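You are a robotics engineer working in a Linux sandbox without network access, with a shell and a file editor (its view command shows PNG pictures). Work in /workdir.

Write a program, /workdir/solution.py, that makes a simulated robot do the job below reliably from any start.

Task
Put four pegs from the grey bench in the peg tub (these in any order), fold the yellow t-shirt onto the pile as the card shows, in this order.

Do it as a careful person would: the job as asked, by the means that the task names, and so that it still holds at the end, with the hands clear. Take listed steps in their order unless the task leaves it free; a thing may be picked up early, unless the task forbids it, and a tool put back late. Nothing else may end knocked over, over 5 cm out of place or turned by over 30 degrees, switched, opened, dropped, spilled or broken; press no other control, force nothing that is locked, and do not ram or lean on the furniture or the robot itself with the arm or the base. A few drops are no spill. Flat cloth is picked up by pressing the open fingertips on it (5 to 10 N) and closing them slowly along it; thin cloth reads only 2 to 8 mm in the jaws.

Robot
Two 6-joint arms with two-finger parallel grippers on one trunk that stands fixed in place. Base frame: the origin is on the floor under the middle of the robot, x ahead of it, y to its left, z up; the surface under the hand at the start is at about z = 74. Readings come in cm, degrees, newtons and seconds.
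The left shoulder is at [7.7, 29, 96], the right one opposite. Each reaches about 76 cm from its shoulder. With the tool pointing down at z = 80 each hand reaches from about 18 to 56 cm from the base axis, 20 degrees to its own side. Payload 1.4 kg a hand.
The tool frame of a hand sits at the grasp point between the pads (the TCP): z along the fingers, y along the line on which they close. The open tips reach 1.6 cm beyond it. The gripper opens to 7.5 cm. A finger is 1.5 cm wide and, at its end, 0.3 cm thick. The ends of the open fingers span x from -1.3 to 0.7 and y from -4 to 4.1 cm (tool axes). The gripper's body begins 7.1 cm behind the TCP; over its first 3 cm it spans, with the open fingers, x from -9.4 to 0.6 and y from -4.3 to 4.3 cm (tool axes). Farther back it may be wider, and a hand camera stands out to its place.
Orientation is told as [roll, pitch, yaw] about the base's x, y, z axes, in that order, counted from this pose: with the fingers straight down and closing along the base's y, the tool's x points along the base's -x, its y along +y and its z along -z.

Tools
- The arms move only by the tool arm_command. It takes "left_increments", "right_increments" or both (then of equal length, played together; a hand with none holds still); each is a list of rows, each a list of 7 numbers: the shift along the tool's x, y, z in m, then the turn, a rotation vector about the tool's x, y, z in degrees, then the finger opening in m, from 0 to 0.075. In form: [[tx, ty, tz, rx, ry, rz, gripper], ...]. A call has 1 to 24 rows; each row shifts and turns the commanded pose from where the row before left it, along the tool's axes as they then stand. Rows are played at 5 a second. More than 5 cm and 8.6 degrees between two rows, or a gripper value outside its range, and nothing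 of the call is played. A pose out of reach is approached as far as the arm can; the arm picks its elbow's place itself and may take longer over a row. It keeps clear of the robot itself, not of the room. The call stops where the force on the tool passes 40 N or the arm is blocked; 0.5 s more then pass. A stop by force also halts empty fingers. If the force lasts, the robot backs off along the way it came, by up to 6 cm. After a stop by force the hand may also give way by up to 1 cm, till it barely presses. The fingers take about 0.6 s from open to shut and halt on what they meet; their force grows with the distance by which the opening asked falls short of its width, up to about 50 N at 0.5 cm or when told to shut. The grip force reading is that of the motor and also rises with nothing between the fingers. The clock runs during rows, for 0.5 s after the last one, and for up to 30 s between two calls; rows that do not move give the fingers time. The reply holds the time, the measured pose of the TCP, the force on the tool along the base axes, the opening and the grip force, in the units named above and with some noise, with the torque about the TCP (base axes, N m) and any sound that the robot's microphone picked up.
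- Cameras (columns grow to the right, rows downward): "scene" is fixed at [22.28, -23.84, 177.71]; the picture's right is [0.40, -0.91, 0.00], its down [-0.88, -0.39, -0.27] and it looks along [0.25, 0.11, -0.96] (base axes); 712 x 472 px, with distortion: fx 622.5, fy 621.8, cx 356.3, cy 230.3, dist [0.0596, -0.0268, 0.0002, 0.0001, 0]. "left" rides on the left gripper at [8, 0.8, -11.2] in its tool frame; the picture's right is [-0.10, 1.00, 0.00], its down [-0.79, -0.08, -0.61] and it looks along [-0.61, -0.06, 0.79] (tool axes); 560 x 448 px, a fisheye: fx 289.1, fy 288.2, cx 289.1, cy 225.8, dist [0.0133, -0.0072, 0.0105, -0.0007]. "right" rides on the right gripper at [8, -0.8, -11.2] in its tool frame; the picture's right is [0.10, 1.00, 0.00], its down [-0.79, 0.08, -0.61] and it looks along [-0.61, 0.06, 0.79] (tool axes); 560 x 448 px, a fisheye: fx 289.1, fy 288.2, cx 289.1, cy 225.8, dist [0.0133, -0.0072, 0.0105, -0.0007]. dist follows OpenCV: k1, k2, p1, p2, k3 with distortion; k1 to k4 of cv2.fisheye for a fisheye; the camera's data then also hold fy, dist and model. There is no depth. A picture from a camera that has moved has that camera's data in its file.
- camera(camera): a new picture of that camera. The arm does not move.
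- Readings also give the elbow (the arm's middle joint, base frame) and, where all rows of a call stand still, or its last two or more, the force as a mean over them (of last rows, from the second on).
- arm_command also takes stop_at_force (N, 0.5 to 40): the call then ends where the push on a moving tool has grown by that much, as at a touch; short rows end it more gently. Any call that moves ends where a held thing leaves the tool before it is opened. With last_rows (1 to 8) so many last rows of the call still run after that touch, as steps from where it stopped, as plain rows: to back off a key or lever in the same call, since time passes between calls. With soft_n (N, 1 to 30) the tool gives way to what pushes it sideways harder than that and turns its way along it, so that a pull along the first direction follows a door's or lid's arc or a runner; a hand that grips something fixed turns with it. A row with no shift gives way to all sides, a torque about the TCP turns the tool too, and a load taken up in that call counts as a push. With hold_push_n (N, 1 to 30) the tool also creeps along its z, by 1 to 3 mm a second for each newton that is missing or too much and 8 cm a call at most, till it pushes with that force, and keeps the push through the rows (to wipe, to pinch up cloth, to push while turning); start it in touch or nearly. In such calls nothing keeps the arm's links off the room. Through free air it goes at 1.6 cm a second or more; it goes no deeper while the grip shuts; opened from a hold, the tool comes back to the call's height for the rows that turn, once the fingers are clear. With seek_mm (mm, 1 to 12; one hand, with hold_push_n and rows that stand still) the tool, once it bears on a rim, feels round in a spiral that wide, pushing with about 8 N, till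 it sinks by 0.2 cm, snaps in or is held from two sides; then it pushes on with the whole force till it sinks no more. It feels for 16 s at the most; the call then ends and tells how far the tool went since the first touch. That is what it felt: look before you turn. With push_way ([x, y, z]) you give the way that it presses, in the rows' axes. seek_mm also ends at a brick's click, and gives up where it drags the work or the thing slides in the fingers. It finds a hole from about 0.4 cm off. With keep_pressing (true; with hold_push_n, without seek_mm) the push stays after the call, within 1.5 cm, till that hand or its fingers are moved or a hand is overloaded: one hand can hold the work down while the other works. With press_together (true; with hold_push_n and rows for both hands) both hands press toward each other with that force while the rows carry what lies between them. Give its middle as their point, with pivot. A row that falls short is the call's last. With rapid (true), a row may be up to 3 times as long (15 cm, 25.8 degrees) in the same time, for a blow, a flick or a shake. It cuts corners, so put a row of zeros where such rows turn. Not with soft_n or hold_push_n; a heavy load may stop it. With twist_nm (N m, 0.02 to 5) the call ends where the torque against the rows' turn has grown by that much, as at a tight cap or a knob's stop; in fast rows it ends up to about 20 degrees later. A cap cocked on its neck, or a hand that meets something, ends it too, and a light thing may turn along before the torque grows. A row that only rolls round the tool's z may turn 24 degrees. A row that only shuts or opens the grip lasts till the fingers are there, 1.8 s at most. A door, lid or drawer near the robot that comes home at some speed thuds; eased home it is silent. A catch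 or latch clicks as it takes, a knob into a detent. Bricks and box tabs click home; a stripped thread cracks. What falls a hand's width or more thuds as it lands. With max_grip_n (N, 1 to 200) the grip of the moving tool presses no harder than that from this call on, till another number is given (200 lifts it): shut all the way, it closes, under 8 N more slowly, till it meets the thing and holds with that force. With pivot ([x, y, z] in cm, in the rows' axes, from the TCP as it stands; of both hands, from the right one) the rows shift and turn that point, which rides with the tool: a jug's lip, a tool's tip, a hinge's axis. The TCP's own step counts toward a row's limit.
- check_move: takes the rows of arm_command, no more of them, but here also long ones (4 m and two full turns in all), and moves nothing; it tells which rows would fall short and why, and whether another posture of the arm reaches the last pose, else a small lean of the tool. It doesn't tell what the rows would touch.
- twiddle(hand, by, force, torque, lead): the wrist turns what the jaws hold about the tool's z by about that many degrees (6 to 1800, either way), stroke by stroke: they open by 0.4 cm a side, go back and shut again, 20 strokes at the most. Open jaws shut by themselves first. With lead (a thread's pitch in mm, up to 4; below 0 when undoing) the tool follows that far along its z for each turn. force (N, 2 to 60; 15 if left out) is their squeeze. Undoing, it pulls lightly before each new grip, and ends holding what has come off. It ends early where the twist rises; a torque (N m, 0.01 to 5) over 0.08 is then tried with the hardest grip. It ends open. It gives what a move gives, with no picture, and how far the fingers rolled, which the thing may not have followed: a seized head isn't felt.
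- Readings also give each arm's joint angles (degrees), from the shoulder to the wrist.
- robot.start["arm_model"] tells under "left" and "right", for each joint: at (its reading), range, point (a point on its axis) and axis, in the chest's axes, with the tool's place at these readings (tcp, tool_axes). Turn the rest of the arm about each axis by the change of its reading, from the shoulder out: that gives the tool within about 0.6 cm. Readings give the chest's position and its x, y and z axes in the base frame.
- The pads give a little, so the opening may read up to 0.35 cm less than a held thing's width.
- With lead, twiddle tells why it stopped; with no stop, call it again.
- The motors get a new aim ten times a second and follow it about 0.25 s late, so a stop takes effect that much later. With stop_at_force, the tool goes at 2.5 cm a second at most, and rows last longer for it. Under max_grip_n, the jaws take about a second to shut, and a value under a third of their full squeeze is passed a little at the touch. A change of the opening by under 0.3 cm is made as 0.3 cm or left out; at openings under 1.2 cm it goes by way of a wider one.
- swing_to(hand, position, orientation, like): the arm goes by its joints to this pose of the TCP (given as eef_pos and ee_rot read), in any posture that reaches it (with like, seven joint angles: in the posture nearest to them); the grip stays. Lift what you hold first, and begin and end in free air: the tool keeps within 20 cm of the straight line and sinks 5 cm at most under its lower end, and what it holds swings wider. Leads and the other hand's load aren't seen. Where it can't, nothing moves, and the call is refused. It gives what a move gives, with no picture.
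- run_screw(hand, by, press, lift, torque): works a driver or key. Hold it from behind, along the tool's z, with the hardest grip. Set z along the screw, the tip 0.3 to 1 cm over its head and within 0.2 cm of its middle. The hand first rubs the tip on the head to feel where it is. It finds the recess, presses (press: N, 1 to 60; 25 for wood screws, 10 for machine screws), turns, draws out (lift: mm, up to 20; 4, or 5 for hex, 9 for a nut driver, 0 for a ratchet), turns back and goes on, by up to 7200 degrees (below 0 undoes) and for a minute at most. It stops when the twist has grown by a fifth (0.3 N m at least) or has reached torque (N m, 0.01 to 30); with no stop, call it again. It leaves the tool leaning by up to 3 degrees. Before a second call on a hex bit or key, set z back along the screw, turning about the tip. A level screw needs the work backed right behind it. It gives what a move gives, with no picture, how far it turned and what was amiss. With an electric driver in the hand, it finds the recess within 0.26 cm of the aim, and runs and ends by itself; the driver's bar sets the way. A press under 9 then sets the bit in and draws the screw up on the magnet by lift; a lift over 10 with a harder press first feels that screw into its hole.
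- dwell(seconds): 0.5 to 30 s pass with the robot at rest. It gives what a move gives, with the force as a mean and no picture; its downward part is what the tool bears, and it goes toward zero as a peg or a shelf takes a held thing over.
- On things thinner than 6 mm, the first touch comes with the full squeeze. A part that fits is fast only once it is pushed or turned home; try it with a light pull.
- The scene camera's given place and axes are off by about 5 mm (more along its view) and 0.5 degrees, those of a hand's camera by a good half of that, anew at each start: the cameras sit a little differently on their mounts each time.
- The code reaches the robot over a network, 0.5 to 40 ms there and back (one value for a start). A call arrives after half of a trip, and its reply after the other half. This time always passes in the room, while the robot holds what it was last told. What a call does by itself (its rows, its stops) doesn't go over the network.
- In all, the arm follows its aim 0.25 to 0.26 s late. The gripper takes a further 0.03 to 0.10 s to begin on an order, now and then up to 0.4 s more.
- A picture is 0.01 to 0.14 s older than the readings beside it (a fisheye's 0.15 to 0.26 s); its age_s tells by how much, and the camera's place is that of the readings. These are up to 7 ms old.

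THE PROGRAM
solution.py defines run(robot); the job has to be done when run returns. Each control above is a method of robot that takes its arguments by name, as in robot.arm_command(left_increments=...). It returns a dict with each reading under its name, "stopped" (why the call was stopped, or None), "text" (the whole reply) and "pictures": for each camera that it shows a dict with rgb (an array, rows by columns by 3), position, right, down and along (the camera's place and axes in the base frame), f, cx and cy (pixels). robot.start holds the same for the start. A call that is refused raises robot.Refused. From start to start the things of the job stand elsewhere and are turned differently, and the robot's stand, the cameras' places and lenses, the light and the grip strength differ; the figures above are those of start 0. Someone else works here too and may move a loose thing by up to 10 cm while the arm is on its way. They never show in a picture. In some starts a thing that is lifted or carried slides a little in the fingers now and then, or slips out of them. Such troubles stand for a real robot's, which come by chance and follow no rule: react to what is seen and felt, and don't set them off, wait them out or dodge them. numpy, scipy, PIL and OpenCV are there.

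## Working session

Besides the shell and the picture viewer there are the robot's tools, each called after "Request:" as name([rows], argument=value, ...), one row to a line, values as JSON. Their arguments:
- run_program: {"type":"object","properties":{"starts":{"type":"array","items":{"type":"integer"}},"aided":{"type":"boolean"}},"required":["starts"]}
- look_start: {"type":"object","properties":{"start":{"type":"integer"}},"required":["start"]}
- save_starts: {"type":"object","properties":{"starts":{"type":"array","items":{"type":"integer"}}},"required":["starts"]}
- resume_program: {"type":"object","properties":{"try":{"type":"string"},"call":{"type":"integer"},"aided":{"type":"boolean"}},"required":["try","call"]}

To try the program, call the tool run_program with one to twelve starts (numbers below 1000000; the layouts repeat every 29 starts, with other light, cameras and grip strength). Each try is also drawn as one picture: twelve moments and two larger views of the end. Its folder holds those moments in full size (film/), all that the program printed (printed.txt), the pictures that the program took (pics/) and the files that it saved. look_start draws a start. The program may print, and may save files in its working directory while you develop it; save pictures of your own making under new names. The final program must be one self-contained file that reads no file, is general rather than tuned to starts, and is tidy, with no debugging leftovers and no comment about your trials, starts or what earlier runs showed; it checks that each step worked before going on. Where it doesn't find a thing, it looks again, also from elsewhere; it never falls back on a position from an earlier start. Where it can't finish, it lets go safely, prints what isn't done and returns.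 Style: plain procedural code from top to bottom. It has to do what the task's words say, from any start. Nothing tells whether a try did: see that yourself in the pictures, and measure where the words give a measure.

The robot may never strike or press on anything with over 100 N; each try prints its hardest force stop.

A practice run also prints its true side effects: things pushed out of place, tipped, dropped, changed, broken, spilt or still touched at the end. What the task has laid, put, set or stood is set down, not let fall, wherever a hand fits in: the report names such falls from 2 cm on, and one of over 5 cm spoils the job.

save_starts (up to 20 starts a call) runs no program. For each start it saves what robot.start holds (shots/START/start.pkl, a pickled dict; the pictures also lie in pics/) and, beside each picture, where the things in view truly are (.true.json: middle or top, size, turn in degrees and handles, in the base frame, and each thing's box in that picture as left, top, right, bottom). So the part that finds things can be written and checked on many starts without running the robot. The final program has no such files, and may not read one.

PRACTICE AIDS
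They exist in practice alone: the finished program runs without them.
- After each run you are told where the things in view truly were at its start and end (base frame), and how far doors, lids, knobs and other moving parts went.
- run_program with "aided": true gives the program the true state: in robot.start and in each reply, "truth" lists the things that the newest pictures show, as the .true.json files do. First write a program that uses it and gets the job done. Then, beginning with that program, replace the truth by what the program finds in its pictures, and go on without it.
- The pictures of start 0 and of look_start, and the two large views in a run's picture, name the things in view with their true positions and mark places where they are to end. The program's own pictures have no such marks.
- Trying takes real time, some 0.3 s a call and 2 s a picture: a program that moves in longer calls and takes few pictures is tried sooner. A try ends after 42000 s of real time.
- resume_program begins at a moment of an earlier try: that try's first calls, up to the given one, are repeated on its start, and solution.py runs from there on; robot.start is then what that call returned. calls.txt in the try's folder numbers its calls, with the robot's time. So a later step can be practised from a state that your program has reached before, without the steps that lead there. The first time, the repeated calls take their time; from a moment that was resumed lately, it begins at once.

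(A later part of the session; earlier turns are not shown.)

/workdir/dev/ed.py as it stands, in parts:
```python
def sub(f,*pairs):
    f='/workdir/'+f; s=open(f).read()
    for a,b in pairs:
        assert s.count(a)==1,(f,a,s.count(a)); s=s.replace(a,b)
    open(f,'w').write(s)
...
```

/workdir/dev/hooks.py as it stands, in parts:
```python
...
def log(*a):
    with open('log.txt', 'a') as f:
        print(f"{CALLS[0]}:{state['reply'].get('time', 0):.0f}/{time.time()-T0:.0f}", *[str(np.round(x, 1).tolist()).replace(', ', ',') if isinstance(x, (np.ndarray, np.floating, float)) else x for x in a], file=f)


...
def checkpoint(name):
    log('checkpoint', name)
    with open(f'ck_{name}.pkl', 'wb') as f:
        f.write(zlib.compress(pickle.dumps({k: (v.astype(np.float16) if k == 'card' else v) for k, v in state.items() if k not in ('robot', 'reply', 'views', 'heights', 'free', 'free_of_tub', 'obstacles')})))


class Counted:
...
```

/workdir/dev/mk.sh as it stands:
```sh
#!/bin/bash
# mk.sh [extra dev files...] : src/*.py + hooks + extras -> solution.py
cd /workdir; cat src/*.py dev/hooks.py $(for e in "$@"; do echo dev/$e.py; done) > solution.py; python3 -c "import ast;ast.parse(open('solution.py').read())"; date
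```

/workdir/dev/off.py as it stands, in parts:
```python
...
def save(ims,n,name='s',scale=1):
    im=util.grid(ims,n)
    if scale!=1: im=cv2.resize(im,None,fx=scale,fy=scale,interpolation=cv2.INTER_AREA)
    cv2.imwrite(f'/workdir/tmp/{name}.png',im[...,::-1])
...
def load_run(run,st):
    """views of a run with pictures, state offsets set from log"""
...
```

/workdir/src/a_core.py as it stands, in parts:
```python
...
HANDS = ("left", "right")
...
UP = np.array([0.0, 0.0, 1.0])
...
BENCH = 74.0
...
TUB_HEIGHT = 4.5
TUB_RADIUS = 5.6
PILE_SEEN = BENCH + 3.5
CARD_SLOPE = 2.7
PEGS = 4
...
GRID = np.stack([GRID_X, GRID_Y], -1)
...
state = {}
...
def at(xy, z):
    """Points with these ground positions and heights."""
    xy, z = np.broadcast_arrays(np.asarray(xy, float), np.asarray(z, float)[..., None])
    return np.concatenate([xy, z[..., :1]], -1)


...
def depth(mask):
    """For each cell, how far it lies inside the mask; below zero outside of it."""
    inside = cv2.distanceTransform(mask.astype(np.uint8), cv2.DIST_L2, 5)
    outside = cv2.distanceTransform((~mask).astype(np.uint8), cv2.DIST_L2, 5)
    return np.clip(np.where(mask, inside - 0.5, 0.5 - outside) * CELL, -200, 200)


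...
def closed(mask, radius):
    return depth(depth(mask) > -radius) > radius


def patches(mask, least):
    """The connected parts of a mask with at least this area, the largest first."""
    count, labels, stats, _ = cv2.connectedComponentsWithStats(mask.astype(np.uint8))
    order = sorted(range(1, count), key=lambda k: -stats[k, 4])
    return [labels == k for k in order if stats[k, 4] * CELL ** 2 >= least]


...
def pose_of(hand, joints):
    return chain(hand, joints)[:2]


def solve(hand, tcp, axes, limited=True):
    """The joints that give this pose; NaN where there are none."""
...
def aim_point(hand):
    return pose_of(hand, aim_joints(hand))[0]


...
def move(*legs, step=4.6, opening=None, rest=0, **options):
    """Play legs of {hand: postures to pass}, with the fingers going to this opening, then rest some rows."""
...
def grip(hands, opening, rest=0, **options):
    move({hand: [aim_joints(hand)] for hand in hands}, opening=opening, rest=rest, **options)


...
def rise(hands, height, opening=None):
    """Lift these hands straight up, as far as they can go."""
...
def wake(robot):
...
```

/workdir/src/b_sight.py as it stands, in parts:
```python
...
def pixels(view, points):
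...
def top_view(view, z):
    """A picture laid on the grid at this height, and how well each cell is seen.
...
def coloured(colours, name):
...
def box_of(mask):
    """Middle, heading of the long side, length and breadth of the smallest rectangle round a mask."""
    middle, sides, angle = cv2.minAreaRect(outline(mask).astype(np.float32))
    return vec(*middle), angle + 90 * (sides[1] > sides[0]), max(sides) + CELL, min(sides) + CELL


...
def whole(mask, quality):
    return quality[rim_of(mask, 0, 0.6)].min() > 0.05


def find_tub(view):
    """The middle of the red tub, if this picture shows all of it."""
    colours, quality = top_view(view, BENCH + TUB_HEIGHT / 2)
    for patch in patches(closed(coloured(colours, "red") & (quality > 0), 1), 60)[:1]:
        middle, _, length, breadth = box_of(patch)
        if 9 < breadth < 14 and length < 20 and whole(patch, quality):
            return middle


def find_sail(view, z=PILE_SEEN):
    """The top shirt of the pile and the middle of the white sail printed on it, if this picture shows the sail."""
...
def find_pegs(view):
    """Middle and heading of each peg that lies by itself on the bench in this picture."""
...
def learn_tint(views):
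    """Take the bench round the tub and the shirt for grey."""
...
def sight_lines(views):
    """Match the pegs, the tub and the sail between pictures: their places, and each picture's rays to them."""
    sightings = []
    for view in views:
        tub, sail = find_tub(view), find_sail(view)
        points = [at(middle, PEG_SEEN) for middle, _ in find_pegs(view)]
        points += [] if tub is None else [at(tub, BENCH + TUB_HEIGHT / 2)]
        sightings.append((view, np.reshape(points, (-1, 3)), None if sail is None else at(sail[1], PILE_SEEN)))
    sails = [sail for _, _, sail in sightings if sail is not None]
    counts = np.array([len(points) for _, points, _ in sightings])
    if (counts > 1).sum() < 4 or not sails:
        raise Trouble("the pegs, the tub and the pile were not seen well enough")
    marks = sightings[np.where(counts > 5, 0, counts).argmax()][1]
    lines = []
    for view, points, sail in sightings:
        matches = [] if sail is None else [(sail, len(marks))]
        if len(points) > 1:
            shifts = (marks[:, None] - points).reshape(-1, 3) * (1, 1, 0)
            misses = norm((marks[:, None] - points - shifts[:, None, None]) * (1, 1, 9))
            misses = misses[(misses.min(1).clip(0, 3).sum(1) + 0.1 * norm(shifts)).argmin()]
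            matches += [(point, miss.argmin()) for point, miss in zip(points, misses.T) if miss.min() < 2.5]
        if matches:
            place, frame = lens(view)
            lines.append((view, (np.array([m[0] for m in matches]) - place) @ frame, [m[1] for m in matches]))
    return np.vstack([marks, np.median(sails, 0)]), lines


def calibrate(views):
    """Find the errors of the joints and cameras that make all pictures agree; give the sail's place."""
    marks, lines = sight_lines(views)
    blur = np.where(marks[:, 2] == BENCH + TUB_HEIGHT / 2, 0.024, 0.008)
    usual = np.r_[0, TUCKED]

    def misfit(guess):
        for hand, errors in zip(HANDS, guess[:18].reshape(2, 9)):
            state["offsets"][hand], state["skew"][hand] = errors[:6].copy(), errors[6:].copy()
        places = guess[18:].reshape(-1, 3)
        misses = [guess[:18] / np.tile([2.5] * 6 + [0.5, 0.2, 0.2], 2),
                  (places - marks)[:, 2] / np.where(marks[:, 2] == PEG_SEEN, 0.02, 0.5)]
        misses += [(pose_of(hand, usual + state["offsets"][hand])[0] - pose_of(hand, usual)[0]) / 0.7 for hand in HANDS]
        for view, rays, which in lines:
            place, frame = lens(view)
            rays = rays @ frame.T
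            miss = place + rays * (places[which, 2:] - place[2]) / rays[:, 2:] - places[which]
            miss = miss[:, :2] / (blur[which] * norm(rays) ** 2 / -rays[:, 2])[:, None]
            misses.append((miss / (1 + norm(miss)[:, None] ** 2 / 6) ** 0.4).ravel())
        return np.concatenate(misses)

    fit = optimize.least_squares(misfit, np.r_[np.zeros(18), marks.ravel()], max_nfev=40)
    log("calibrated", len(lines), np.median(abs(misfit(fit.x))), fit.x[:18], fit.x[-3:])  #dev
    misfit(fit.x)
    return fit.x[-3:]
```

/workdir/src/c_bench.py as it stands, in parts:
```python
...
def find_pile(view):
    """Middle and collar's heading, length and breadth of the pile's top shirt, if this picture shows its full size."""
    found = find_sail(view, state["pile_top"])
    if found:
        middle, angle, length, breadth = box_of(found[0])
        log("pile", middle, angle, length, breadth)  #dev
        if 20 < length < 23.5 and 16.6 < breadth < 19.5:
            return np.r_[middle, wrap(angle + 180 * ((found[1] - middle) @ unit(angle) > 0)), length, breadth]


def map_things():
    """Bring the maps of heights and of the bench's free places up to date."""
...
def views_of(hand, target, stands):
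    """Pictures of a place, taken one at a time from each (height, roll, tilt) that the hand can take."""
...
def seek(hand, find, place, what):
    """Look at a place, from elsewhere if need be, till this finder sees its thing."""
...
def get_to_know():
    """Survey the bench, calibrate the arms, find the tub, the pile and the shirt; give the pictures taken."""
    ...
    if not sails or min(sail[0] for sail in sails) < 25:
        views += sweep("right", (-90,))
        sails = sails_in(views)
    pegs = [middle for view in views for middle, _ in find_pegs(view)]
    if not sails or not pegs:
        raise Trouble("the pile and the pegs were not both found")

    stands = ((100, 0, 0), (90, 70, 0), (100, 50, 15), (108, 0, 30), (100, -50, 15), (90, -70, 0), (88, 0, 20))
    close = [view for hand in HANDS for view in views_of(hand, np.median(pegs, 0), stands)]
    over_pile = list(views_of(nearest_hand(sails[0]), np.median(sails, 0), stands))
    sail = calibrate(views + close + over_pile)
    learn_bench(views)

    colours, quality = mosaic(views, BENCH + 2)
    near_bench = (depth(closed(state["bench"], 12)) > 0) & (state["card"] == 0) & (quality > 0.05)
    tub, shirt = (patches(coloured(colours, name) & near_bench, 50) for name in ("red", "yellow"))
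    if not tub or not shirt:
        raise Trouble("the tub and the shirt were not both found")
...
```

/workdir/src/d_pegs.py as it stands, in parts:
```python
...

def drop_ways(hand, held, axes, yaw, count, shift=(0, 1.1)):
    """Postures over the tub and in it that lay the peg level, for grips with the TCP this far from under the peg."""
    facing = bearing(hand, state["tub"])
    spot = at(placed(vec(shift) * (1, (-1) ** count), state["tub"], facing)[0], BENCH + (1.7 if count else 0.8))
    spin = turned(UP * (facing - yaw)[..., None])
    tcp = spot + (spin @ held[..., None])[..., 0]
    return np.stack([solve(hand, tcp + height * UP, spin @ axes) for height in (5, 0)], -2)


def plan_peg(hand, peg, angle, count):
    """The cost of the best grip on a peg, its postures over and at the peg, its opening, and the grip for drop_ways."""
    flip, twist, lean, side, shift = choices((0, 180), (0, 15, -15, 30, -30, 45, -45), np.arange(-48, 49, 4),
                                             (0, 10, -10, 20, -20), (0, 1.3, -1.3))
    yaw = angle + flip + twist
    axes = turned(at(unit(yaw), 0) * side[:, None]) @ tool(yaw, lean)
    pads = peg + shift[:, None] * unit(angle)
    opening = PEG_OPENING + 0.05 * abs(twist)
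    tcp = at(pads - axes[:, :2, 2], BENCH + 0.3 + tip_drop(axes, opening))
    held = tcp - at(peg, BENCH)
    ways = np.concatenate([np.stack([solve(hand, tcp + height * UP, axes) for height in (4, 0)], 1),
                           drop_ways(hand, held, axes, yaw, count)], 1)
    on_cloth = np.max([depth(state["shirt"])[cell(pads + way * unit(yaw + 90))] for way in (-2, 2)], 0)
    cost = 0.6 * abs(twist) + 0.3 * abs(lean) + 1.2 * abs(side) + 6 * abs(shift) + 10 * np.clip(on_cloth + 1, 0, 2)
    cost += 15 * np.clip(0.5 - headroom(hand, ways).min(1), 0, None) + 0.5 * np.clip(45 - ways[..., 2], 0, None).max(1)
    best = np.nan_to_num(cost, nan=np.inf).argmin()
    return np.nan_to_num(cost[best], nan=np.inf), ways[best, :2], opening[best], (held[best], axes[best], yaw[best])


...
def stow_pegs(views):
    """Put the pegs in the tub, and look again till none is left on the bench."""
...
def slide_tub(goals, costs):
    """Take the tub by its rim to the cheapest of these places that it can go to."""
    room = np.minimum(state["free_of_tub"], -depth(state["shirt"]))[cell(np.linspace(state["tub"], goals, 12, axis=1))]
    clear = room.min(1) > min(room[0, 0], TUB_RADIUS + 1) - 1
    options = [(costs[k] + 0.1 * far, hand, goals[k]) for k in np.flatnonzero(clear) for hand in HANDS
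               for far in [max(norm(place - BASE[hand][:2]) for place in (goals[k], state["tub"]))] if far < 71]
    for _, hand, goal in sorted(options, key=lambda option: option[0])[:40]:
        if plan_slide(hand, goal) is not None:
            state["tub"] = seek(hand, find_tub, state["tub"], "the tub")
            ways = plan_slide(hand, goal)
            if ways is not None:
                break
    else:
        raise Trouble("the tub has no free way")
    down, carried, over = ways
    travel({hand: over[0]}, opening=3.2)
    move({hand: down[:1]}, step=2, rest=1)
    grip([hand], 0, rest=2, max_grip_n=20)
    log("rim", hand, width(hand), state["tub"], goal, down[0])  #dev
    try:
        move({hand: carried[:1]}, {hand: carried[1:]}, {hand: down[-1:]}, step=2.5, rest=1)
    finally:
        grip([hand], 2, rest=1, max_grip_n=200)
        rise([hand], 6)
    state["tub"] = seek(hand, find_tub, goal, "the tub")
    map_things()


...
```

```bash
cd /workdir && cat dev/ed.py && python3 - <<'E'
import sys; sys.path.insert(0,'dev')
from ed import *
sub('src/b_sight.py','''    colours, quality = top_view(view, BENCH + TUB_HEIGHT / 2)
    for patch in patches(closed(coloured(colours, "red") & (quality > 0), 1), 60)[:1]:
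        middle, _, length, breadth = box_of(patch)
        if 9 < breadth < 14 and length < 20 and whole(patch, quality):
            return middle
''','''    colours, quality = top_view(view, TUB_SEEN)
    for patch in patches(closed(coloured(colours, "red") & (quality > 0), 1), 60)[:1]:
        inside = depth(ndimage.binary_fill_holes(patch))
        if 4.3 < inside.max() < 7 and whole(patch, quality):
            return GRID[inside > inside.max() - 0.3].mean(0)
''')
sub('src/b_sight.py','at(tub, BENCH + TUB_HEIGHT / 2)','at(tub, TUB_SEEN)')
sub('src/b_sight.py','marks[:, 2] == BENCH + TUB_HEIGHT / 2, 0.024','marks[:, 2] == TUB_SEEN, 0.018')
sub('src/a_core.py','TUB_RADIUS = 5.6\n','TUB_RADIUS = 5.6\nTUB_SEEN = BENCH + 3.6\n')
sub('src/b_sight.py','''    if found:
        tint = np.median(found, 0)
        state["tint"][views[0]["hand"]] += tint - tint[1]
''','''    found = [tint - tint[1] for tint in found if abs(tint - tint[1]).max() < 0.27]
    if found:
        state["tint"][views[0]["hand"]] += np.median(found, 0)
''')
sub('src/c_bench.py','''    close = [view for hand in HANDS for view in views_of(hand, np.median(pegs, 0), stands)]
''','''    close = []
    for hand in HANDS:
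        close += views_of(hand, np.median(pegs, 0), stands)
        learn_tint([view for view in views + close if view["hand"] == hand])
''')
sub('src/d_pegs.py','def drop_ways(hand, held, axes, yaw, count, shift=(0, 1.1)):','def drop_ways(hand, held, axes, yaw, count, shift=(0, 1.1), solver=tilted):')
sub('src/d_pegs.py','np.stack([solve(hand, tcp + height * UP, spin @ axes) for height in (5, 0)], -2)','np.stack([solver(hand, tcp + height * UP, spin @ axes) for height in (5, 0)], -2)')
sub('src/d_pegs.py','drop_ways(hand, held, axes, yaw, count)], 1)','drop_ways(hand, held, axes, yaw, count, solver=solve)], 1)')
sub('src/d_pegs.py','''        move({hand: carried[:1]}, {hand: carried[1:]}, {hand: down[-1:]}, step=2.5, rest=1)
    finally:
        grip([hand], 2, rest=1, max_grip_n=200)
        rise([hand], 6)
    state["tub"] = seek(hand, find_tub, goal, "the tub")
    map_things()
''','''        move({hand: carried[:1]}, {hand: carried[1:]}, {hand: [(down[-1] + carried[-1]) / 2]}, step=2.5, rest=1)
    finally:
        grip([hand], 2, rest=1, max_grip_n=200)
        state["tub"] = state["tub"] + (aim_point(hand) - pose_of(hand, down[0])[0])[:2]
        rise([hand], 6)
        map_things()
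        state["tub"] = seek(hand, find_tub, state["tub"], "the tub")
        map_things()
''')
E
cat > dev/x2.py <<'E'


def run(robot):
    wake(Counted(robot))
    try:
        views = get_to_know()
        state["home"] = state["tub"]
        log("tub", state["tub"], "pile", state["pile"], state["pile_top"])
        checkpoint("known")
        stow_pegs(views)
        checkpoint("pegs")
    except Exception:
        log(traceback.format_exc())
    pickle.dump(state.get("views"), open("views.pkl", "wb"))
E
dev/mk.sh x2; cd dev; timeout 500 python3 fake.py 12; tail -12 ../tmp/f12/log.txt | cut -c1-200
```

```text
def sub(f,*pairs):
    f='/workdir/'+f; s=open(f).read()
    for a,b in pairs:
        assert s.count(a)==1,(f,a,s.count(a)); s=s.replace(a,b)
    open(f,'w').write(s)
def cut(f,a,b,new):
    f='/workdir/'+f; s=open(f).read(); i=s.index(a); j=s.index(b,i+1) if b else len(s); open(f,'w').write(s[:i]+new+s[j:])
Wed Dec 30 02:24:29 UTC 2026
12 207
124:128/31 tub [68.2,3.5] 1.6 [[68.2, 3.5, 76.3]]
126:131/31 drop [-0.0,-0.0,-0.0]
131:136/32 peg left [40.9,-3.0] -149.9 21.9 [[41.0, -2.9, 74.8]]
134:140/32 took 1.6 [-0.0,0.0,-0.0]
138:144/32 tub [68.2,3.5] 1.6 [[68.2, 3.5, 76.3]]
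140:147/32 drop [-0.0,0.0,-0.0]
145:152/32 peg left [46.5,-10.3] 172.3 21.9 [[46.5, -10.3, 74.8]]
148:156/32 took 1.6 [0.0,0.0,-0.0]
152:159/32 tub [68.2,3.5] 1.6 [[68.2, 3.5, 76.3]]
154:162/32 drop [-0.0,-0.0,-0.0]
194:207/34 pegs 4
194:207/34 checkpoint pegsTraceback (most recent call last):
  File "<stdin>", line 3, in <module>
  File "/workdir/dev/ed.py", line 3, in sub
    for a,b in pairs:
        ^^^
ValueError: too many values to unpack (expected 2)
```

```bash
cd /workdir && cat > dev/ed.py <<'E'
def sub(f,*pairs):
    if isinstance(pairs[0],str): pairs=[pairs]
    f='/workdir/'+f; s=open(f).read()
    for a,b in pairs:
        assert s.count(a)==1,(f,a,s.count(a)); s=s.replace(a,b)
    open(f,'w').write(s)
def cut(f,a,b,new):
    f='/workdir/'+f; s=open(f).read(); i=s.index(a); j=s.index(b,i+1) if b else len(s); open(f,'w').write(s[:i]+new+s[j:])
E
python3 - <<'E'
import sys; sys.path.insert(0,'dev')
from ed import *
sub('src/b_sight.py','''    colours, quality = top_view(view, BENCH + TUB_HEIGHT / 2)
    for patch in patches(closed(coloured(colours, "red") & (quality > 0), 1), 60)[:1]:
        middle, _, length, breadth = box_of(patch)
        if 9 < breadth < 14 and length < 20 and whole(patch, quality):
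            return middle
''','''    colours, quality = top_view(view, TUB_SEEN)
    for patch in patches(closed(coloured(colours, "red") & (quality > 0), 1), 60)[:1]:
        inside = depth(ndimage.binary_fill_holes(patch))
        if 4.3 < inside.max() < 7 and whole(patch, quality):
            return GRID[inside > inside.max() - 0.3].mean(0)
''')
sub('src/b_sight.py','at(tub, BENCH + TUB_HEIGHT / 2)','at(tub, TUB_SEEN)')
sub('src/b_sight.py','marks[:, 2] == BENCH + TUB_HEIGHT / 2, 0.024','marks[:, 2] == TUB_SEEN, 0.018')
sub('src/a_core.py','TUB_RADIUS = 5.6\n','TUB_RADIUS = 5.6\nTUB_SEEN = BENCH + 3.6\n')
sub('src/b_sight.py','''    if found:
        tint = np.median(found, 0)
        state["tint"][views[0]["hand"]] += tint - tint[1]
''','''    found = [tint - tint[1] for tint in found if abs(tint - tint[1]).max() < 0.27]
    if found:
        state["tint"][views[0]["hand"]] += np.median(found, 0)
''')
sub('src/c_bench.py','''    close = [view for hand in HANDS for view in views_of(hand, np.median(pegs, 0), stands)]
''','''    close = []
    for hand in HANDS:
        close += views_of(hand, np.median(pegs, 0), stands)
        learn_tint([view for view in views + close if view["hand"] == hand])
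''')
sub('src/d_pegs.py','def drop_ways(hand, held, axes, yaw, count, shift=(0, 1.1)):','def drop_ways(hand, held, axes, yaw, count, shift=(0, 1.1), solver=tilted):')
sub('src/d_pegs.py','np.stack([solve(hand, tcp + height * UP, spin @ axes) for height in (5, 0)], -2)','np.stack([solver(hand, tcp + height * UP, spin @ axes) for height in (5, 0)], -2)')
sub('src/d_pegs.py','drop_ways(hand, held, axes, yaw, count)], 1)','drop_ways(hand, held, axes, yaw, count, solver=solve)], 1)')
sub('src/d_pegs.py','''        move({hand: carried[:1]}, {hand: carried[1:]}, {hand: down[-1:]}, step=2.5, rest=1)
    finally:
        grip([hand], 2, rest=1, max_grip_n=200)
        rise([hand], 6)
    state["tub"] = seek(hand, find_tub, goal, "the tub")
    map_things()
''','''        move({hand: carried[:1]}, {hand: carried[1:]}, {hand: [(down[-1] + carried[-1]) / 2]}, step=2.5, rest=1)
    finally:
        grip([hand], 2, rest=1, max_grip_n=200)
        state["tub"] = state["tub"] + (aim_point(hand) - pose_of(hand, down[0])[0])[:2]
        rise([hand], 6)
        map_things()
        state["tub"] = seek(hand, find_tub, state["tub"], "the tub")
        map_things()
''')
E
dev/mk.sh x2; cd dev; timeout 500 python3 fake.py 12; tail -3 ../tmp/f12/log.txt | cut -c1-200
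```

```text
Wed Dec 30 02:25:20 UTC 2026
12 205
154:161/32 drop [0.0,0.0,0.0]
194:205/34 pegs 4
194:205/34 checkpoint pegs
```

Request:
run_program(starts=[87,88,89,90,91,92,93,94,95,96,97,98], aided=true)

```text
start 87: the program ran to its end; ended at 282 s after 211 calls; force stops 0; side effects: none; picture: runs/027_start87/film.png
truly, at the start (base frame, cm): peg middle [39.5, -3.7, 74.8], turned -45.0 degrees; peg tub middle [59.6, 7.1, 76.3], turned 25.0 degrees; peg middle [34.8, 4.5, 74.8], turned -1.0 degrees; peg middle [43.5, 14.0, 74.8], turned 28.0 degrees; peg middle [33.0, 10.7, 74.8], turned 17.0 degrees; yellow t-shirt middle [53.1, -33.8, 76.2], its own corners (two of the hem, then the upper outer ends) [[49.2, -37.7, 74.3], [53.3, -33.1, 74.2], [58.3, -38.5, 74.1], [45.1, -24.5, 74.2]], the middle of its top edge [56.2, -29.0, 74.2], 22% lying open
truly, at the end (base frame, cm): peg middle [60.6, 8.2, 75.2], turned -27.0 degrees; peg tub middle [59.6, 7.1, 76.3], turned 25.0 degrees; peg middle [58.7, 6.6, 75.2], turned -23.0 degrees; peg middle [59.7, 8.6, 76.8], turned -25.0 degrees; peg middle [58.7, 6.1, 76.8], turned -23.0 degrees; yellow t-shirt middle [53.1, -33.8, 76.2], its own corners (two of the hem, then the upper outer ends) [[49.2, -37.7, 74.3], [53.3, -33.1, 74.2], [58.3, -38.5, 74.1], [45.1, -24.5, 74.2]], the middle of its top edge [56.2, -29.0, 74.2], 22% lying open

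start 88: the program ran to its end; ended at 587 s after 441 calls; force stops 0; side effects: none; picture: runs/027_start88/film.png
truly, at the start (base frame, cm): peg middle [68.5, -7.5, 74.8], turned -54.0 degrees; peg tub middle [52.6, -13.1, 76.3], turned -148.0 degrees; peg middle [38.6, 0.4, 74.8], turned -15.0 degrees; peg middle [33.0, -13.2, 74.8], turned -1.0 degrees; peg middle [48.5, 5.4, 74.8], turned -8.0 degrees; yellow t-shirt middle [56.3, -35.1, 76.2], its own corners (two of the hem, then the upper outer ends) [[51.2, -37.3, 74.3], [56.8, -34.6, 74.2], [59.4, -41.4, 74.1], [52.3, -23.5, 74.2]], the middle of its top edge [61.0, -31.8, 74.2], 22% lying open
truly, at the end (base frame, cm): peg middle [52.5, -12.1, 75.2], turned 17.0 degrees; peg tub middle [52.6, -13.1, 76.3], turned -148.0 degrees; peg middle [53.4, -14.4, 75.2], turned 24.0 degrees; peg middle [52.0, -11.9, 76.8], turned 20.0 degrees; peg middle [68.5, -7.5, 74.8], turned -54.0 degrees; yellow t-shirt middle [56.3, -35.1, 76.2], its own corners (two of the hem, then the upper outer ends) [[51.2, -37.3, 74.3], [56.8, -34.6, 74.2], [59.4, -41.4, 74.1], [52.3, -23.5, 74.2]], the middle of its top edge [61.0, -31.8, 74.2], 22% lying open

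start 89: the program ran to its end; ended at 285 s after 209 calls; force stops 0; side effects: none; picture: runs/027_start89/film.png
truly, at the start (base frame, cm): peg middle [31.3, -7.6, 74.8], turned 25.0 degrees; peg tub middle [55.0, 8.1, 76.3], turned -20.0 degrees; peg middle [31.5, 12.8, 74.8], turned 35.0 degrees; peg middle [31.4, 0.2, 74.8], turned 31.0 degrees; peg middle [41.6, 7.3, 74.8], turned -37.0 degrees; yellow t-shirt middle [50.2, -29.7, 76.2], its own corners (two of the hem, then the upper outer ends) [[46.2, -33.6, 74.3], [50.4, -29.0, 74.2], [55.3, -34.5, 74.1], [42.3, -20.3, 74.2]], the middle of its top edge [53.4, -24.9, 74.2], 22% lying open
truly, at the end (base frame, cm): peg middle [55.9, 8.9, 75.2], turned 156.0 degrees; peg tub middle [55.0, 8.1, 76.3], turned -20.0 degrees; peg middle [54.4, 7.4, 75.2], turned 155.0 degrees; peg middle [55.5, 8.5, 76.8], turned -25.0 degrees; peg middle [54.8, 6.9, 76.8], turned 155.0 degrees; yellow t-shirt middle [50.2, -29.7, 76.2], its own corners (two of the hem, then the upper outer ends) [[46.2, -33.6, 74.3], [50.4, -29.0, 74.2], [55.3, -34.5, 74.1], [42.3, -20.3, 74.2]], the middle of its top edge [53.4, -24.9, 74.2], 22% lying open

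start 90: the program ran to its end; ended at 291 s after 215 calls; force stops 0; side effects: none; picture: runs/027_start90/film.png
truly, at the start (base frame, cm): peg middle [36.1, 33.8, 74.8], turned 179.0 degrees; peg tub middle [60.3, 27.9, 76.3], turned -93.0 degrees; peg middle [38.6, 14.1, 74.8], turned 9.0 degrees; peg middle [37.8, 10.0, 74.8], turned 0.0 degrees; peg middle [53.9, 7.4, 74.8], turned -136.0 degrees; yellow t-shirt middle [48.7, -6.7, 76.2], its own corners (two of the hem, then the upper outer ends) [[43.2, -6.7, 74.3], [49.3, -6.4, 74.2], [49.1, -13.7, 74.1], [49.6, 5.6, 74.2]], the middle of its top edge [54.4, -5.5, 74.2], 22% lying open
truly, at the end (base frame, cm): peg middle [59.9, 29.1, 75.2], turned -3.0 degrees; peg tub middle [60.3, 27.9, 76.3], turned -93.0 degrees; peg middle [59.5, 27.2, 75.2], turned -4.0 degrees; peg middle [60.2, 30.3, 76.7], turned -178.0 degrees; peg middle [59.9, 27.2, 76.8], turned 178.0 degrees; yellow t-shirt middle [48.7, -6.7, 76.2], its own corners (two of the hem, then the upper outer ends) [[43.2, -6.7, 74.3], [49.3, -6.4, 74.2], [49.1, -13.7, 74.1], [49.6, 5.6, 74.2]], the middle of its top edge [54.4, -5.5, 74.2], 22% lying open; folding card middle [74.2, -4.0, 87.3], turned -80.0 degrees; folded green t-shirt middle [46.1, -51.2, 77.1], turned -114.0 degrees; folded blue t-shirt middle [45.5, -51.3, 75.0], turned -117.0 degrees

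start 91: the program ran to its end; ended at 50 s after 39 calls; force stops 0; side effects: none; picture: runs/027_start91/film.png
truly, at the start (base frame, cm): peg middle [49.2, -19.5, 74.8], turned -12.0 degrees; peg tub middle [61.0, -27.9, 76.3], turned -178.0 degrees; peg middle [51.3, -12.8, 74.8], turned -45.0 degrees; peg middle [58.9, -9.0, 74.8], turned -42.0 degrees; peg middle [40.5, -29.4, 74.8], turned -28.0 degrees; yellow t-shirt middle [28.2, -55.6, 76.2], its own corners (two of the hem, then the upper outer ends) [[22.6, -55.3, 74.3], [28.8, -55.3, 74.2], [28.1, -62.6, 74.1], [29.7, -43.4, 74.2]], the middle of its top edge [33.9, -54.7, 74.2], 22% lying open; folded green t-shirt middle [7.8, -68.3, 77.1], turned -139.0 degrees; folded blue t-shirt middle [6.8, -69.0, 75.0], turned -142.0 degrees
truly, at the end (base frame, cm): peg middle [49.2, -19.5, 74.8], turned -12.0 degrees; peg tub middle [61.0, -27.9, 76.3], turned -178.0 degrees; peg middle [51.3, -12.8, 74.8], turned -45.0 degrees; peg middle [58.9, -9.0, 74.8], turned -42.0 degrees; peg middle [40.5, -29.4, 74.8], turned -28.0 degrees; yellow t-shirt middle [28.2, -55.6, 76.2], its own corners (two of the hem, then the upper outer ends) [[22.6, -55.3, 74.3], [28.8, -55.3, 74.2], [28.1, -62.6, 74.1], [29.7, -43.4, 74.2]], the middle of its top edge [33.9, -54.7, 74.2], 22% lying open; folded green t-shirt middle [7.8, -68.3, 77.1], turned -139.0 degrees; folded blue t-shirt middle [6.8, -69.0, 75.0], turned -142.0 degrees

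start 92: the program ran to its end; ended at 262 s after 195 calls; force stops 0; side effects: none; picture: runs/027_start92/film.png
truly, at the start (base frame, cm): peg middle [44.8, 17.2, 74.8], turned -28.0 degrees; peg tub middle [67.0, 2.3, 76.3], turned 35.0 degrees; peg middle [50.0, 2.7, 74.8], turned 16.0 degrees; peg middle [38.4, 0.0, 74.8], turned -18.0 degrees; peg middle [53.2, 9.8, 74.8], turned -45.0 degrees; yellow t-shirt middle [65.0, -27.7, 76.2], its own corners (two of the hem, then the upper outer ends) [[60.9, -31.5, 74.3], [65.2, -27.0, 74.2], [70.0, -32.6, 74.1], [57.2, -18.2, 74.2]], the middle of its top edge [68.2, -22.9, 74.2], 22% lying open
truly, at the end (base frame, cm): peg middle [68.4, 3.7, 75.2], turned -33.0 degrees; peg tub middle [67.4, 2.2, 76.3], turned 34.0 degrees; peg middle [67.2, 1.2, 75.2], turned -22.0 degrees; peg middle [68.7, 3.7, 76.8], turned -34.0 degrees; peg middle [67.8, 1.0, 76.8], turned -24.0 degrees; yellow t-shirt middle [65.0, -27.7, 76.2], its own corners (two of the hem, then the upper outer ends) [[60.9, -31.5, 74.3], [65.2, -27.0, 74.2], [70.0, -32.6, 74.1], [57.2, -18.2, 74.2]], the middle of its top edge [68.2, -22.9, 74.2], 22% lying open; folded green t-shirt middle [49.6, -58.7, 77.1], turned -105.0 degrees; folded blue t-shirt middle [49.1, -59.5, 75.0], turned -108.0 degrees

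start 93: the program ran to its end; ended at 343 s after 252 calls; force stops 0; side effects: none; picture: runs/027_start93/film.png
truly, at the start (base frame, cm): peg middle [39.4, 22.2, 74.8], turned 3.0 degrees; peg tub middle [68.9, 15.8, 76.3], turned 2.0 degrees; peg middle [34.0, 31.6, 74.8], turned -5.0 degrees; peg middle [50.3, 36.9, 74.8], turned 57.0 degrees; peg middle [49.0, 8.5, 74.8], turned -23.0 degrees; yellow t-shirt middle [58.4, -14.6, 76.2], its own corners (two of the hem, then the upper outer ends) [[53.6, -17.5, 74.3], [58.7, -14.0, 74.2], [62.3, -20.4, 74.1], [52.8, -3.6, 74.2]], the middle of its top edge [62.6, -10.6, 74.2], 22% lying open
truly, at the end (base frame, cm): peg middle [68.5, 17.1, 75.2], turned -10.0 degrees; peg tub middle [68.9, 15.9, 76.3], turned 1.0 degrees; peg middle [68.3, 14.9, 75.2], turned -13.0 degrees; peg middle [69.3, 17.2, 76.8], turned -11.0 degrees; peg middle [68.4, 14.6, 76.8], turned -12.0 degrees; yellow t-shirt middle [58.4, -14.6, 76.2], its own corners (two of the hem, then the upper outer ends) [[53.6, -17.5, 74.3], [58.7, -14.0, 74.2], [62.3, -20.4, 74.1], [52.8, -3.6, 74.2]], the middle of its top edge [62.6, -10.6, 74.2], 22% lying open

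start 94: the program ran to its end; ended at 502 s after 391 calls; force stops 0; side effects: none; picture: runs/027_start94/film.png
truly, at the start (base frame, cm): peg middle [22.8, 22.7, 74.8], turned -19.0 degrees; peg tub middle [44.8, 29.1, 76.3], turned 68.0 degrees; peg middle [25.2, 32.9, 74.8], turned -24.0 degrees; peg middle [36.8, 10.8, 74.8], turned -26.0 degrees; peg middle [34.8, 3.7, 74.8], turned -36.0 degrees; yellow t-shirt middle [43.6, -10.4, 76.2], its own corners (two of the hem, then the upper outer ends) [[39.9, -14.5, 74.3], [43.7, -9.7, 74.2], [49.0, -14.7, 74.1], [34.9, -1.6, 74.2]], the middle of its top edge [46.4, -5.3, 74.2], 22% lying open; folded green t-shirt middle [34.1, -40.8, 77.1], turned -90.0 degrees
truly, at the end (base frame, cm): peg middle [44.5, 30.0, 75.2], turned -1.0 degrees; peg tub middle [44.8, 29.1, 76.3], turned 68.0 degrees; peg middle [44.7, 27.9, 75.2], turned 3.0 degrees; peg middle [22.3, 25.7, 74.8], turned -27.0 degrees; yellow t-shirt middle [43.6, -10.4, 76.2], its own corners (two of the hem, then the upper outer ends) [[39.9, -14.5, 74.3], [43.7, -9.7, 74.2], [49.0, -14.7, 74.1], [34.9, -1.6, 74.2]], the middle of its top edge [46.4, -5.3, 74.2], 22% lying open; peg middle [22.8, 22.7, 74.8], turned -19.0 degrees; folded green t-shirt middle [34.1, -40.8, 77.1], turned -90.0 degrees; folded blue t-shirt middle [33.9, -41.7, 75.0], turned -93.0 degrees

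start 95: the program ran to its end; ended at 262 s after 194 calls; force stops 0; side effects: none; picture: runs/027_start95/film.png
truly, at the start (base frame, cm): peg middle [33.7, 15.3, 74.8], turned -19.0 degrees; peg tub middle [47.2, 23.9, 76.3], turned -98.0 degrees; peg middle [29.9, 22.8, 74.8], turned 20.0 degrees; peg middle [33.5, 6.6, 74.8], turned -5.0 degrees; peg middle [48.0, 9.2, 74.8], turned 145.0 degrees; yellow t-shirt middle [47.5, -21.9, 76.2], its own corners (two of the hem, then the upper outer ends) [[42.7, -24.7, 74.3], [47.8, -21.3, 74.2], [51.3, -27.8, 74.1], [42.0, -10.9, 74.2]], the middle of its top edge [51.7, -18.0, 74.2], 22% lying open
truly, at the end (base frame, cm): peg middle [47.0, 25.3, 75.2], turned -10.0 degrees; peg tub middle [47.2, 23.9, 76.3], turned -98.0 degrees; peg middle [46.7, 23.2, 75.2], turned -6.0 degrees; peg middle [47.3, 25.6, 76.8], turned 169.0 degrees; peg middle [46.7, 23.0, 76.8], turned -9.0 degrees; yellow t-shirt middle [47.5, -21.9, 76.2], its own corners (two of the hem, then the upper outer ends) [[42.7, -24.7, 74.3], [47.8, -21.3, 74.2], [51.3, -27.8, 74.1], [42.0, -10.9, 74.2]], the middle of its top edge [51.7, -18.0, 74.2], 22% lying open; folded green t-shirt middle [47.1, -53.1, 77.1], turned -106.0 degrees; folded blue t-shirt middle [46.7, -53.9, 75.0], turned -108.0 degrees

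start 96: the program ran to its end; ended at 359 s after 267 calls; force stops 0; side effects: none; picture: runs/027_start96/film.png
truly, at the start (base frame, cm): peg middle [40.2, -1.7, 74.8], turned 25.0 degrees; peg tub middle [34.9, -12.8, 76.3], turned 95.0 degrees; peg middle [41.0, 19.5, 74.8], turned 12.0 degrees; peg middle [30.9, -0.5, 74.8], turned 15.0 degrees; peg middle [52.1, 11.6, 74.8], turned -124.0 degrees; yellow t-shirt middle [44.8, -33.7, 76.2], its own corners (two of the hem, then the upper outer ends) [[41.0, -37.7, 74.3], [45.0, -33.0, 74.2], [50.2, -38.2, 74.1], [36.5, -24.6, 74.2]], the middle of its top edge [47.8, -28.7, 74.2], 22% lying open
truly, at the end (base frame, cm): peg middle [36.4, -12.4, 75.2], turned 125.0 degrees; peg tub middle [34.9, -12.8, 76.3], turned 95.0 degrees; peg middle [34.3, -13.7, 75.2], turned -54.0 degrees; peg middle [33.7, -10.8, 76.8], turned 27.0 degrees; peg middle [35.0, -14.0, 76.8], turned 33.0 degrees; yellow t-shirt middle [44.8, -33.7, 76.2], its own corners (two of the hem, then the upper outer ends) [[41.0, -37.7, 74.3], [45.0, -33.0, 74.2], [50.2, -38.2, 74.1], [36.5, -24.6, 74.2]], the middle of its top edge [47.8, -28.7, 74.2], 22% lying open

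start 97: the program ran to its end; ended at 761 s after 591 calls; force stops 0; side effects: none; picture: runs/027_start97/film.png
truly, at the start (base frame, cm): peg middle [30.8, 7.2, 74.8], turned 9.0 degrees; peg tub middle [38.5, 17.3, 76.3], turned -110.0 degrees; peg middle [36.6, -6.5, 74.8], turned 145.0 degrees; peg middle [43.9, 3.1, 74.8], turned 51.0 degrees; peg middle [22.6, 19.2, 74.8], turned 5.0 degrees; yellow t-shirt middle [44.4, -28.5, 76.2], its own corners (two of the hem, then the upper outer ends) [[38.9, -29.8, 74.3], [44.9, -28.1, 74.2], [46.3, -35.3, 74.1], [42.4, -16.4, 74.2]], the middle of its top edge [49.6, -26.1, 74.2], 22% lying open; folding card middle [68.9, -14.3, 87.3], turned -90.0 degrees
truly, at the end (base frame, cm): peg middle [38.7, 19.6, 75.2], turned -17.0 degrees; peg tub middle [38.5, 18.0, 76.3], turned -110.0 degrees; peg middle [45.2, 4.5, 74.8], turned -33.0 degrees; peg middle [37.9, 16.9, 75.2], turned -24.0 degrees; peg middle [39.0, 19.1, 76.8], turned 161.0 degrees; yellow t-shirt middle [44.4, -28.5, 76.2], its own corners (two of the hem, then the upper outer ends) [[38.9, -29.8, 74.3], [44.9, -28.1, 74.2], [46.3, -35.3, 74.1], [42.4, -16.4, 74.2]], the middle of its top edge [49.6, -26.1, 74.2], 22% lying open

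start 98: the program ran to its end; ended at 259 s after 191 calls; force stops 0; side effects: none; picture: runs/027_start98/film.png
truly, at the start (base frame, cm): peg middle [41.4, 30.3, 74.8], turned 116.0 degrees; peg tub middle [55.1, 12.9, 76.3], turned -51.0 degrees; peg middle [40.6, 16.5, 74.8], turned -74.0 degrees; peg middle [27.8, 32.5, 74.8], turned -42.0 degrees; peg middle [30.6, 18.5, 74.8], turned 24.0 degrees; yellow t-shirt middle [43.6, -5.8, 76.2], its own corners (two of the hem, then the upper outer ends) [[39.0, -9.0, 74.3], [43.9, -5.1, 74.2], [47.9, -11.3, 74.1], [37.1, 4.7, 74.2]], the middle of its top edge [47.4, -1.5, 74.2], 22% lying open
truly, at the end (base frame, cm): peg middle [56.0, 14.3, 75.2], turned -24.0 degrees; peg tub middle [55.1, 12.9, 76.3], turned -51.0 degrees; peg middle [55.3, 12.2, 75.2], turned -20.0 degrees; peg middle [56.3, 15.1, 76.8], turned 155.0 degrees; peg middle [55.4, 12.0, 76.8], turned -19.0 degrees; yellow t-shirt middle [43.6, -5.8, 76.2], its own corners (two of the hem, then the upper outer ends) [[39.0, -9.0, 74.3], [43.9, -5.1, 74.2], [47.9, -11.3, 74.1], [37.1, 4.7, 74.2]], the middle of its top edge [47.4, -1.5, 74.2], 22% lying open; folding card middle [80.4, 1.9, 87.3], turned -77.0 degrees; folded green t-shirt middle [46.4, -47.1, 77.1], turned -60.0 degrees; folded blue t-shirt middle [46.6, -48.2, 75.0], turned -63.0 degrees
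```

```bash
cd /workdir; for s in 88 91 94 97; do echo "== $s"; cat runs/027_start$s/log.txt | grep -v " pile \[.*\] [0-9.-]* [0-9.]* [0-9.]*$" | cut -c1-220 | head -48; done
```

```text
== 88
98:123/195 calibrated 26 0.3 [1.8,2.3,-1.1,4.2,1.1,0.3,-0.7,-0.1,-0.0,-0.1,1.5,-0.6,0.8,-2.4,-3.5,0.2,0.1,0.0] [44.2,-69.5,77.6]
101:142/223 tub [52.2,-12.3] pile [48.3,-71.8,-21.0,20.3,17.1] 77.6
101:142/223 checkpoint known
101:142/227 pegs 0 [66.4,-6.6] [37.3,0.7] [46.9,5.3] [32.1,-12.9]
104:149/231 peg right [67.0,-6.8] 125.6 63.5 [[68.5, -7.5, 74.8]]
107:154/234 took 0.0 [0.1,0.2,0.3]
107:154/234 trouble a peg was missed
112:160/240 peg right [37.7,0.9] 164.9 17.7 [[38.6, 0.4, 74.8]]
115:165/244 took 1.5 [0.1,0.1,0.2]
119:169/250 tub [51.8,-12.4] 1.5 [[52.6, -13.1, 76.3]]
121:172/254 drop [0.1,-0.0,0.2]
126:177/260 peg right [47.6,5.8] 173.6 7.2 [[48.5, 5.4, 74.8]]
129:182/264 took 1.5 [-0.0,-0.1,-0.1]
136:188/273 tub [51.8,-12.2] 1.5 [[52.6, -13.1, 76.3]]
138:192/277 drop [-0.0,-0.1,0.2]
143:197/281 peg right [32.3,-12.8] 179.6 4.2 [[33.0, -13.2, 74.8]]
146:202/285 took 1.5 [-0.0,0.0,0.1]
150:206/290 tub [51.7,-12.5] 1.5 [[52.6, -13.1, 76.3]]
152:208/293 drop [0.0,0.0,0.2]
192:258/332 pegs 3 [66.6,-6.0]
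195:263/336 peg right [67.0,-7.0] 125.7 49.5 [[68.5, -7.5, 74.8]]
198:268/339 took 0.0 [0.0,0.1,0.1]
198:268/339 trouble a peg was missed
244:327/388 pegs 3 [66.8,-6.1]
247:332/393 peg right [67.1,-7.1] 126.3 49.1 [[68.5, -7.5, 74.8]]
250:336/396 took 0.0 [0.1,0.3,0.3]
250:336/396 trouble a peg was missed
291:388/440 pegs 3 [66.9,-6.2]
294:394/444 peg right [67.1,-7.0] 126.4 49.3 [[68.5, -7.5, 74.8]]
297:398/447 took 0.0 [0.0,0.4,0.4]
297:398/447 trouble a peg was missed
343:457/492 pegs 3 [66.9,-6.3]
346:462/496 peg right [67.0,-7.1] 125.8 49.4 [[68.5, -7.5, 74.8]]
349:467/499 took 0.0 [-0.1,0.4,0.2]
349:467/499 trouble a peg was missed
389:518/542 pegs 3 [66.8,-6.1]
392:523/546 peg right [67.0,-7.0] 126.2 49.2 [[68.5, -7.5, 74.8]]
395:528/549 took 0.0 [-0.1,0.4,0.3]
395:528/549 trouble a peg was missed
441:587/597 Traceback (most recent call last):
  File "solution.py", line 1678, in run
    stow_pegs(views)
    ~~~~~~~~~^^^^^^^
  File "solution.py", line 903, in stow_pegs
    raise Trouble("not all four pegs are in the tub")
<run_path>.Trouble: not all four pegs are in the tub

== 91
39:50/58 Traceback (most recent call last):
  File "solution.py", line 1674, in run
    views = get_to_know()
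  File "solution.py", line 766, in get_to_know
    raise Trouble("the pile and the pegs were not both found")
<run_path>.Trouble: the pile and the pegs were not both found

== 94
93:118/193 calibrated 25 0.2 [-1.0,-0.2,0.9,0.1,-2.1,-0.0,0.4,0.1,0.0,0.2,1.4,-0.7,1.0,0.8,-0.7,-0.4,0.0,0.0] [27.8,-40.3,77.6]
97:137/220 tub [44.6,29.0] pile [32.9,-40.9,0.0,21.0,17.6] 77.6
97:137/220 checkpoint known
97:137/226 pegs 0 [36.0,10.8] [34.1,3.6] [24.5,32.5] [21.9,22.6]
100:144/230 peg left [36.0,10.7] 153.2 17.7 [[36.8, 10.8, 74.8]]
103:148/233 took 1.5 [-0.1,-0.0,0.0]
107:151/238 tub [43.9,29.1] 1.5 [[44.8, 29.1, 76.3]]
109:154/242 drop [0.0,-0.1,0.2]
114:160/247 peg left [34.0,3.4] 142.9 4.2 [[34.8, 3.7, 74.8]]
117:165/251 took 1.5 [-0.1,-0.0,0.2]
124:172/262 tub [44.0,29.3] 1.5 [[44.8, 29.1, 76.3]]
126:175/266 drop [0.1,0.0,0.1]
131:180/271 peg left [24.6,32.9] 155.8 10.5 [[25.2, 32.9, 74.8]]
134:184/274 took 0.0 [0.0,0.0,0.1]
134:184/274 trouble a peg was missed
145:197/289 trouble a peg was not found
183:246/328 pegs 2
227:299/373 pegs 2
265:347/414 pegs 2
309:401/459 pegs 2
347:449/496 pegs 2
391:502/541 Traceback (most recent call last):
  File "solution.py", line 1678, in run
    stow_pegs(views)
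    ~~~~~~~~~^^^^^^^
  File "solution.py", line 903, in stow_pegs
    raise Trouble("not all four pegs are in the tub")
<run_path>.Trouble: not all four pegs are in the tub

== 97
96:122/211 calibrated 28 0.2 [-0.0,0.6,-0.2,-0.6,-0.6,0.5,-0.4,0.0,0.0,-0.5,1.2,-0.5,-0.2,-1.1,1.3,-0.4,0.2,0.1] [46.6,-53.8,77.4]
100:144/232 tub [38.7,17.6] pile [51.3,-55.6,-14.5,20.9,17.6] 77.4
100:144/232 checkpoint known
100:144/239 pegs 0 [30.8,7.4] [43.7,3.1] [36.5,-6.4] [22.7,19.9]
103:150/245 peg left [30.8,7.4] -171.0 17.7 [[30.8, 7.2, 74.8]]
106:155/248 took 1.5 [-0.1,0.0,0.1]
110:158/253 tub [38.2,17.7] 1.5 [[38.5, 17.3, 76.3]]
112:161/257 drop [-0.1,0.1,0.2]
117:166/263 peg left [43.9,3.5] 51.3 4.2 [[43.9, 3.1, 74.8]]
120:172/267 took 1.5 [0.0,-0.0,0.3]
135:193/294 trouble the tub was not found
141:201/303 peg left [36.8,-6.4] 145.4 4.2 [[36.6, -6.5, 74.8]]
144:205/306 took 0.0 [0.1,-0.0,0.1]
144:205/306 trouble a peg was missed
149:211/311 peg left [22.6,19.4] -175.3 19.8 [[22.6, 19.2, 74.8]]
152:215/314 took 1.5 [0.0,-0.2,0.3]
156:219/319 tub [38.0,18.9] 1.5 [[38.6, 18.0, 76.3]]
158:222/322 drop [0.1,-0.0,0.5]
198:272/365 pegs 2 [44.0,4.4] [40.9,-0.2]
201:278/369 peg left [44.3,4.5] 146.3 4.2 [[44.2, 4.1, 74.8]]
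204:282/372 took 1.5 [-0.0,0.1,0.1]
219:300/394 trouble the tub was not found
225:306/400 peg left [41.1,-0.4] 151.9 4.2 [[40.9, -0.6, 74.8]]
228:310/403 took 1.5 [-0.1,-0.2,-0.0]
243:328/426 trouble the tub was not found
290:386/474 pegs 2 [44.4,4.1] [41.0,-0.7]
293:392/478 peg left [44.6,4.3] 145.3 4.2 [[44.6, 4.0, 74.8]]
296:396/481 took 1.5 [0.2,0.2,0.2]
311:413/501 trouble the tub was not found
317:419/507 peg left [41.3,-0.8] 139.2 4.2 [[41.1, -1.0, 74.8]]
320:423/509 took 1.5 [0.1,0.0,-0.0]
335:441/532 trouble the tub was not found
376:493/578 pegs 2 [44.4,4.0] [41.2,-1.0]
379:499/582 peg left [44.7,4.1] 145.7 4.2 [[44.7, 3.7, 74.8]]
382:503/585 took 1.5 [0.1,-0.1,-0.2]
397:521/608 trouble the tub was not found
403:526/614 peg left [41.6,-1.0] 138.7 4.2 [[41.4, -1.2, 74.8]]
406:530/616 took 1.5 [0.1,0.0,-0.2]
413:537/624 tub [38.8,18.3] 1.5 [[38.5, 18.0, 76.3]]
415:540/627 drop [0.1,-0.0,-0.1]
461:597/673 pegs 3 [44.2,4.9]
464:603/677 peg left [44.6,4.9] 144.5 4.2 [[44.6, 4.5, 74.8]]
467:606/679 took 1.5 [-0.0,0.0,0.0]
482:624/699 trouble the tub was not found
523:676/747 pegs 3 [44.5,4.8]
526:682/751 peg left [44.9,4.9] 146.6 4.2 [[44.8, 4.5, 74.8]]
529:686/754 took 1.5 [0.0,0.1,-0.0]
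544:703/777 trouble the tub was not found
```

```bash
cd /workdir && cat > dev/u1.py <<'E'
import sys; sys.path.insert(0,'/workdir/dev')
from off import *
# u1.py RUN START FROM TO : views with detections
st=int(sys.argv[2]); V=load_run(sys.argv[1],st)
ims=[]
for v in V:
    if not int(sys.argv[3])<=v['ncall']<=int(sys.argv[4]): continue
    im=v['rgb'].copy(); pg=find_pegs(v); tb=find_tub(v); sl=find_sail(v)
    for m,a in pg: cv2.circle(im,tuple(pixels(v,at(m,75)).astype(int).tolist()),14,(0,255,0),2)
    if tb is not None: cv2.circle(im,tuple(pixels(v,at(tb,77.6)).astype(int).tolist()),8,(0,255,255),2)
    if sl is not None: cv2.circle(im,tuple(pixels(v,at(sl[1],77.5)).astype(int).tolist()),8,(255,0,255),2)
    cv2.putText(im,f"{v['ncall']}{v['hand'][0]}",(10,40),0,1.3,(255,0,255),3); ims.append(im)
n=int(os.environ.get('C',6)); save(ims,n,scale=min(1,3.2/n),name=os.environ.get('O','s'))
E
O=s1 C=4 python3 dev/u1.py 027 91 0 50; O=s2 C=4 python3 dev/u1.py 027 94 128 165;  O=s3 C=5 python3 dev/u1.py 027 97 116 136
```

```text
(no output)
```

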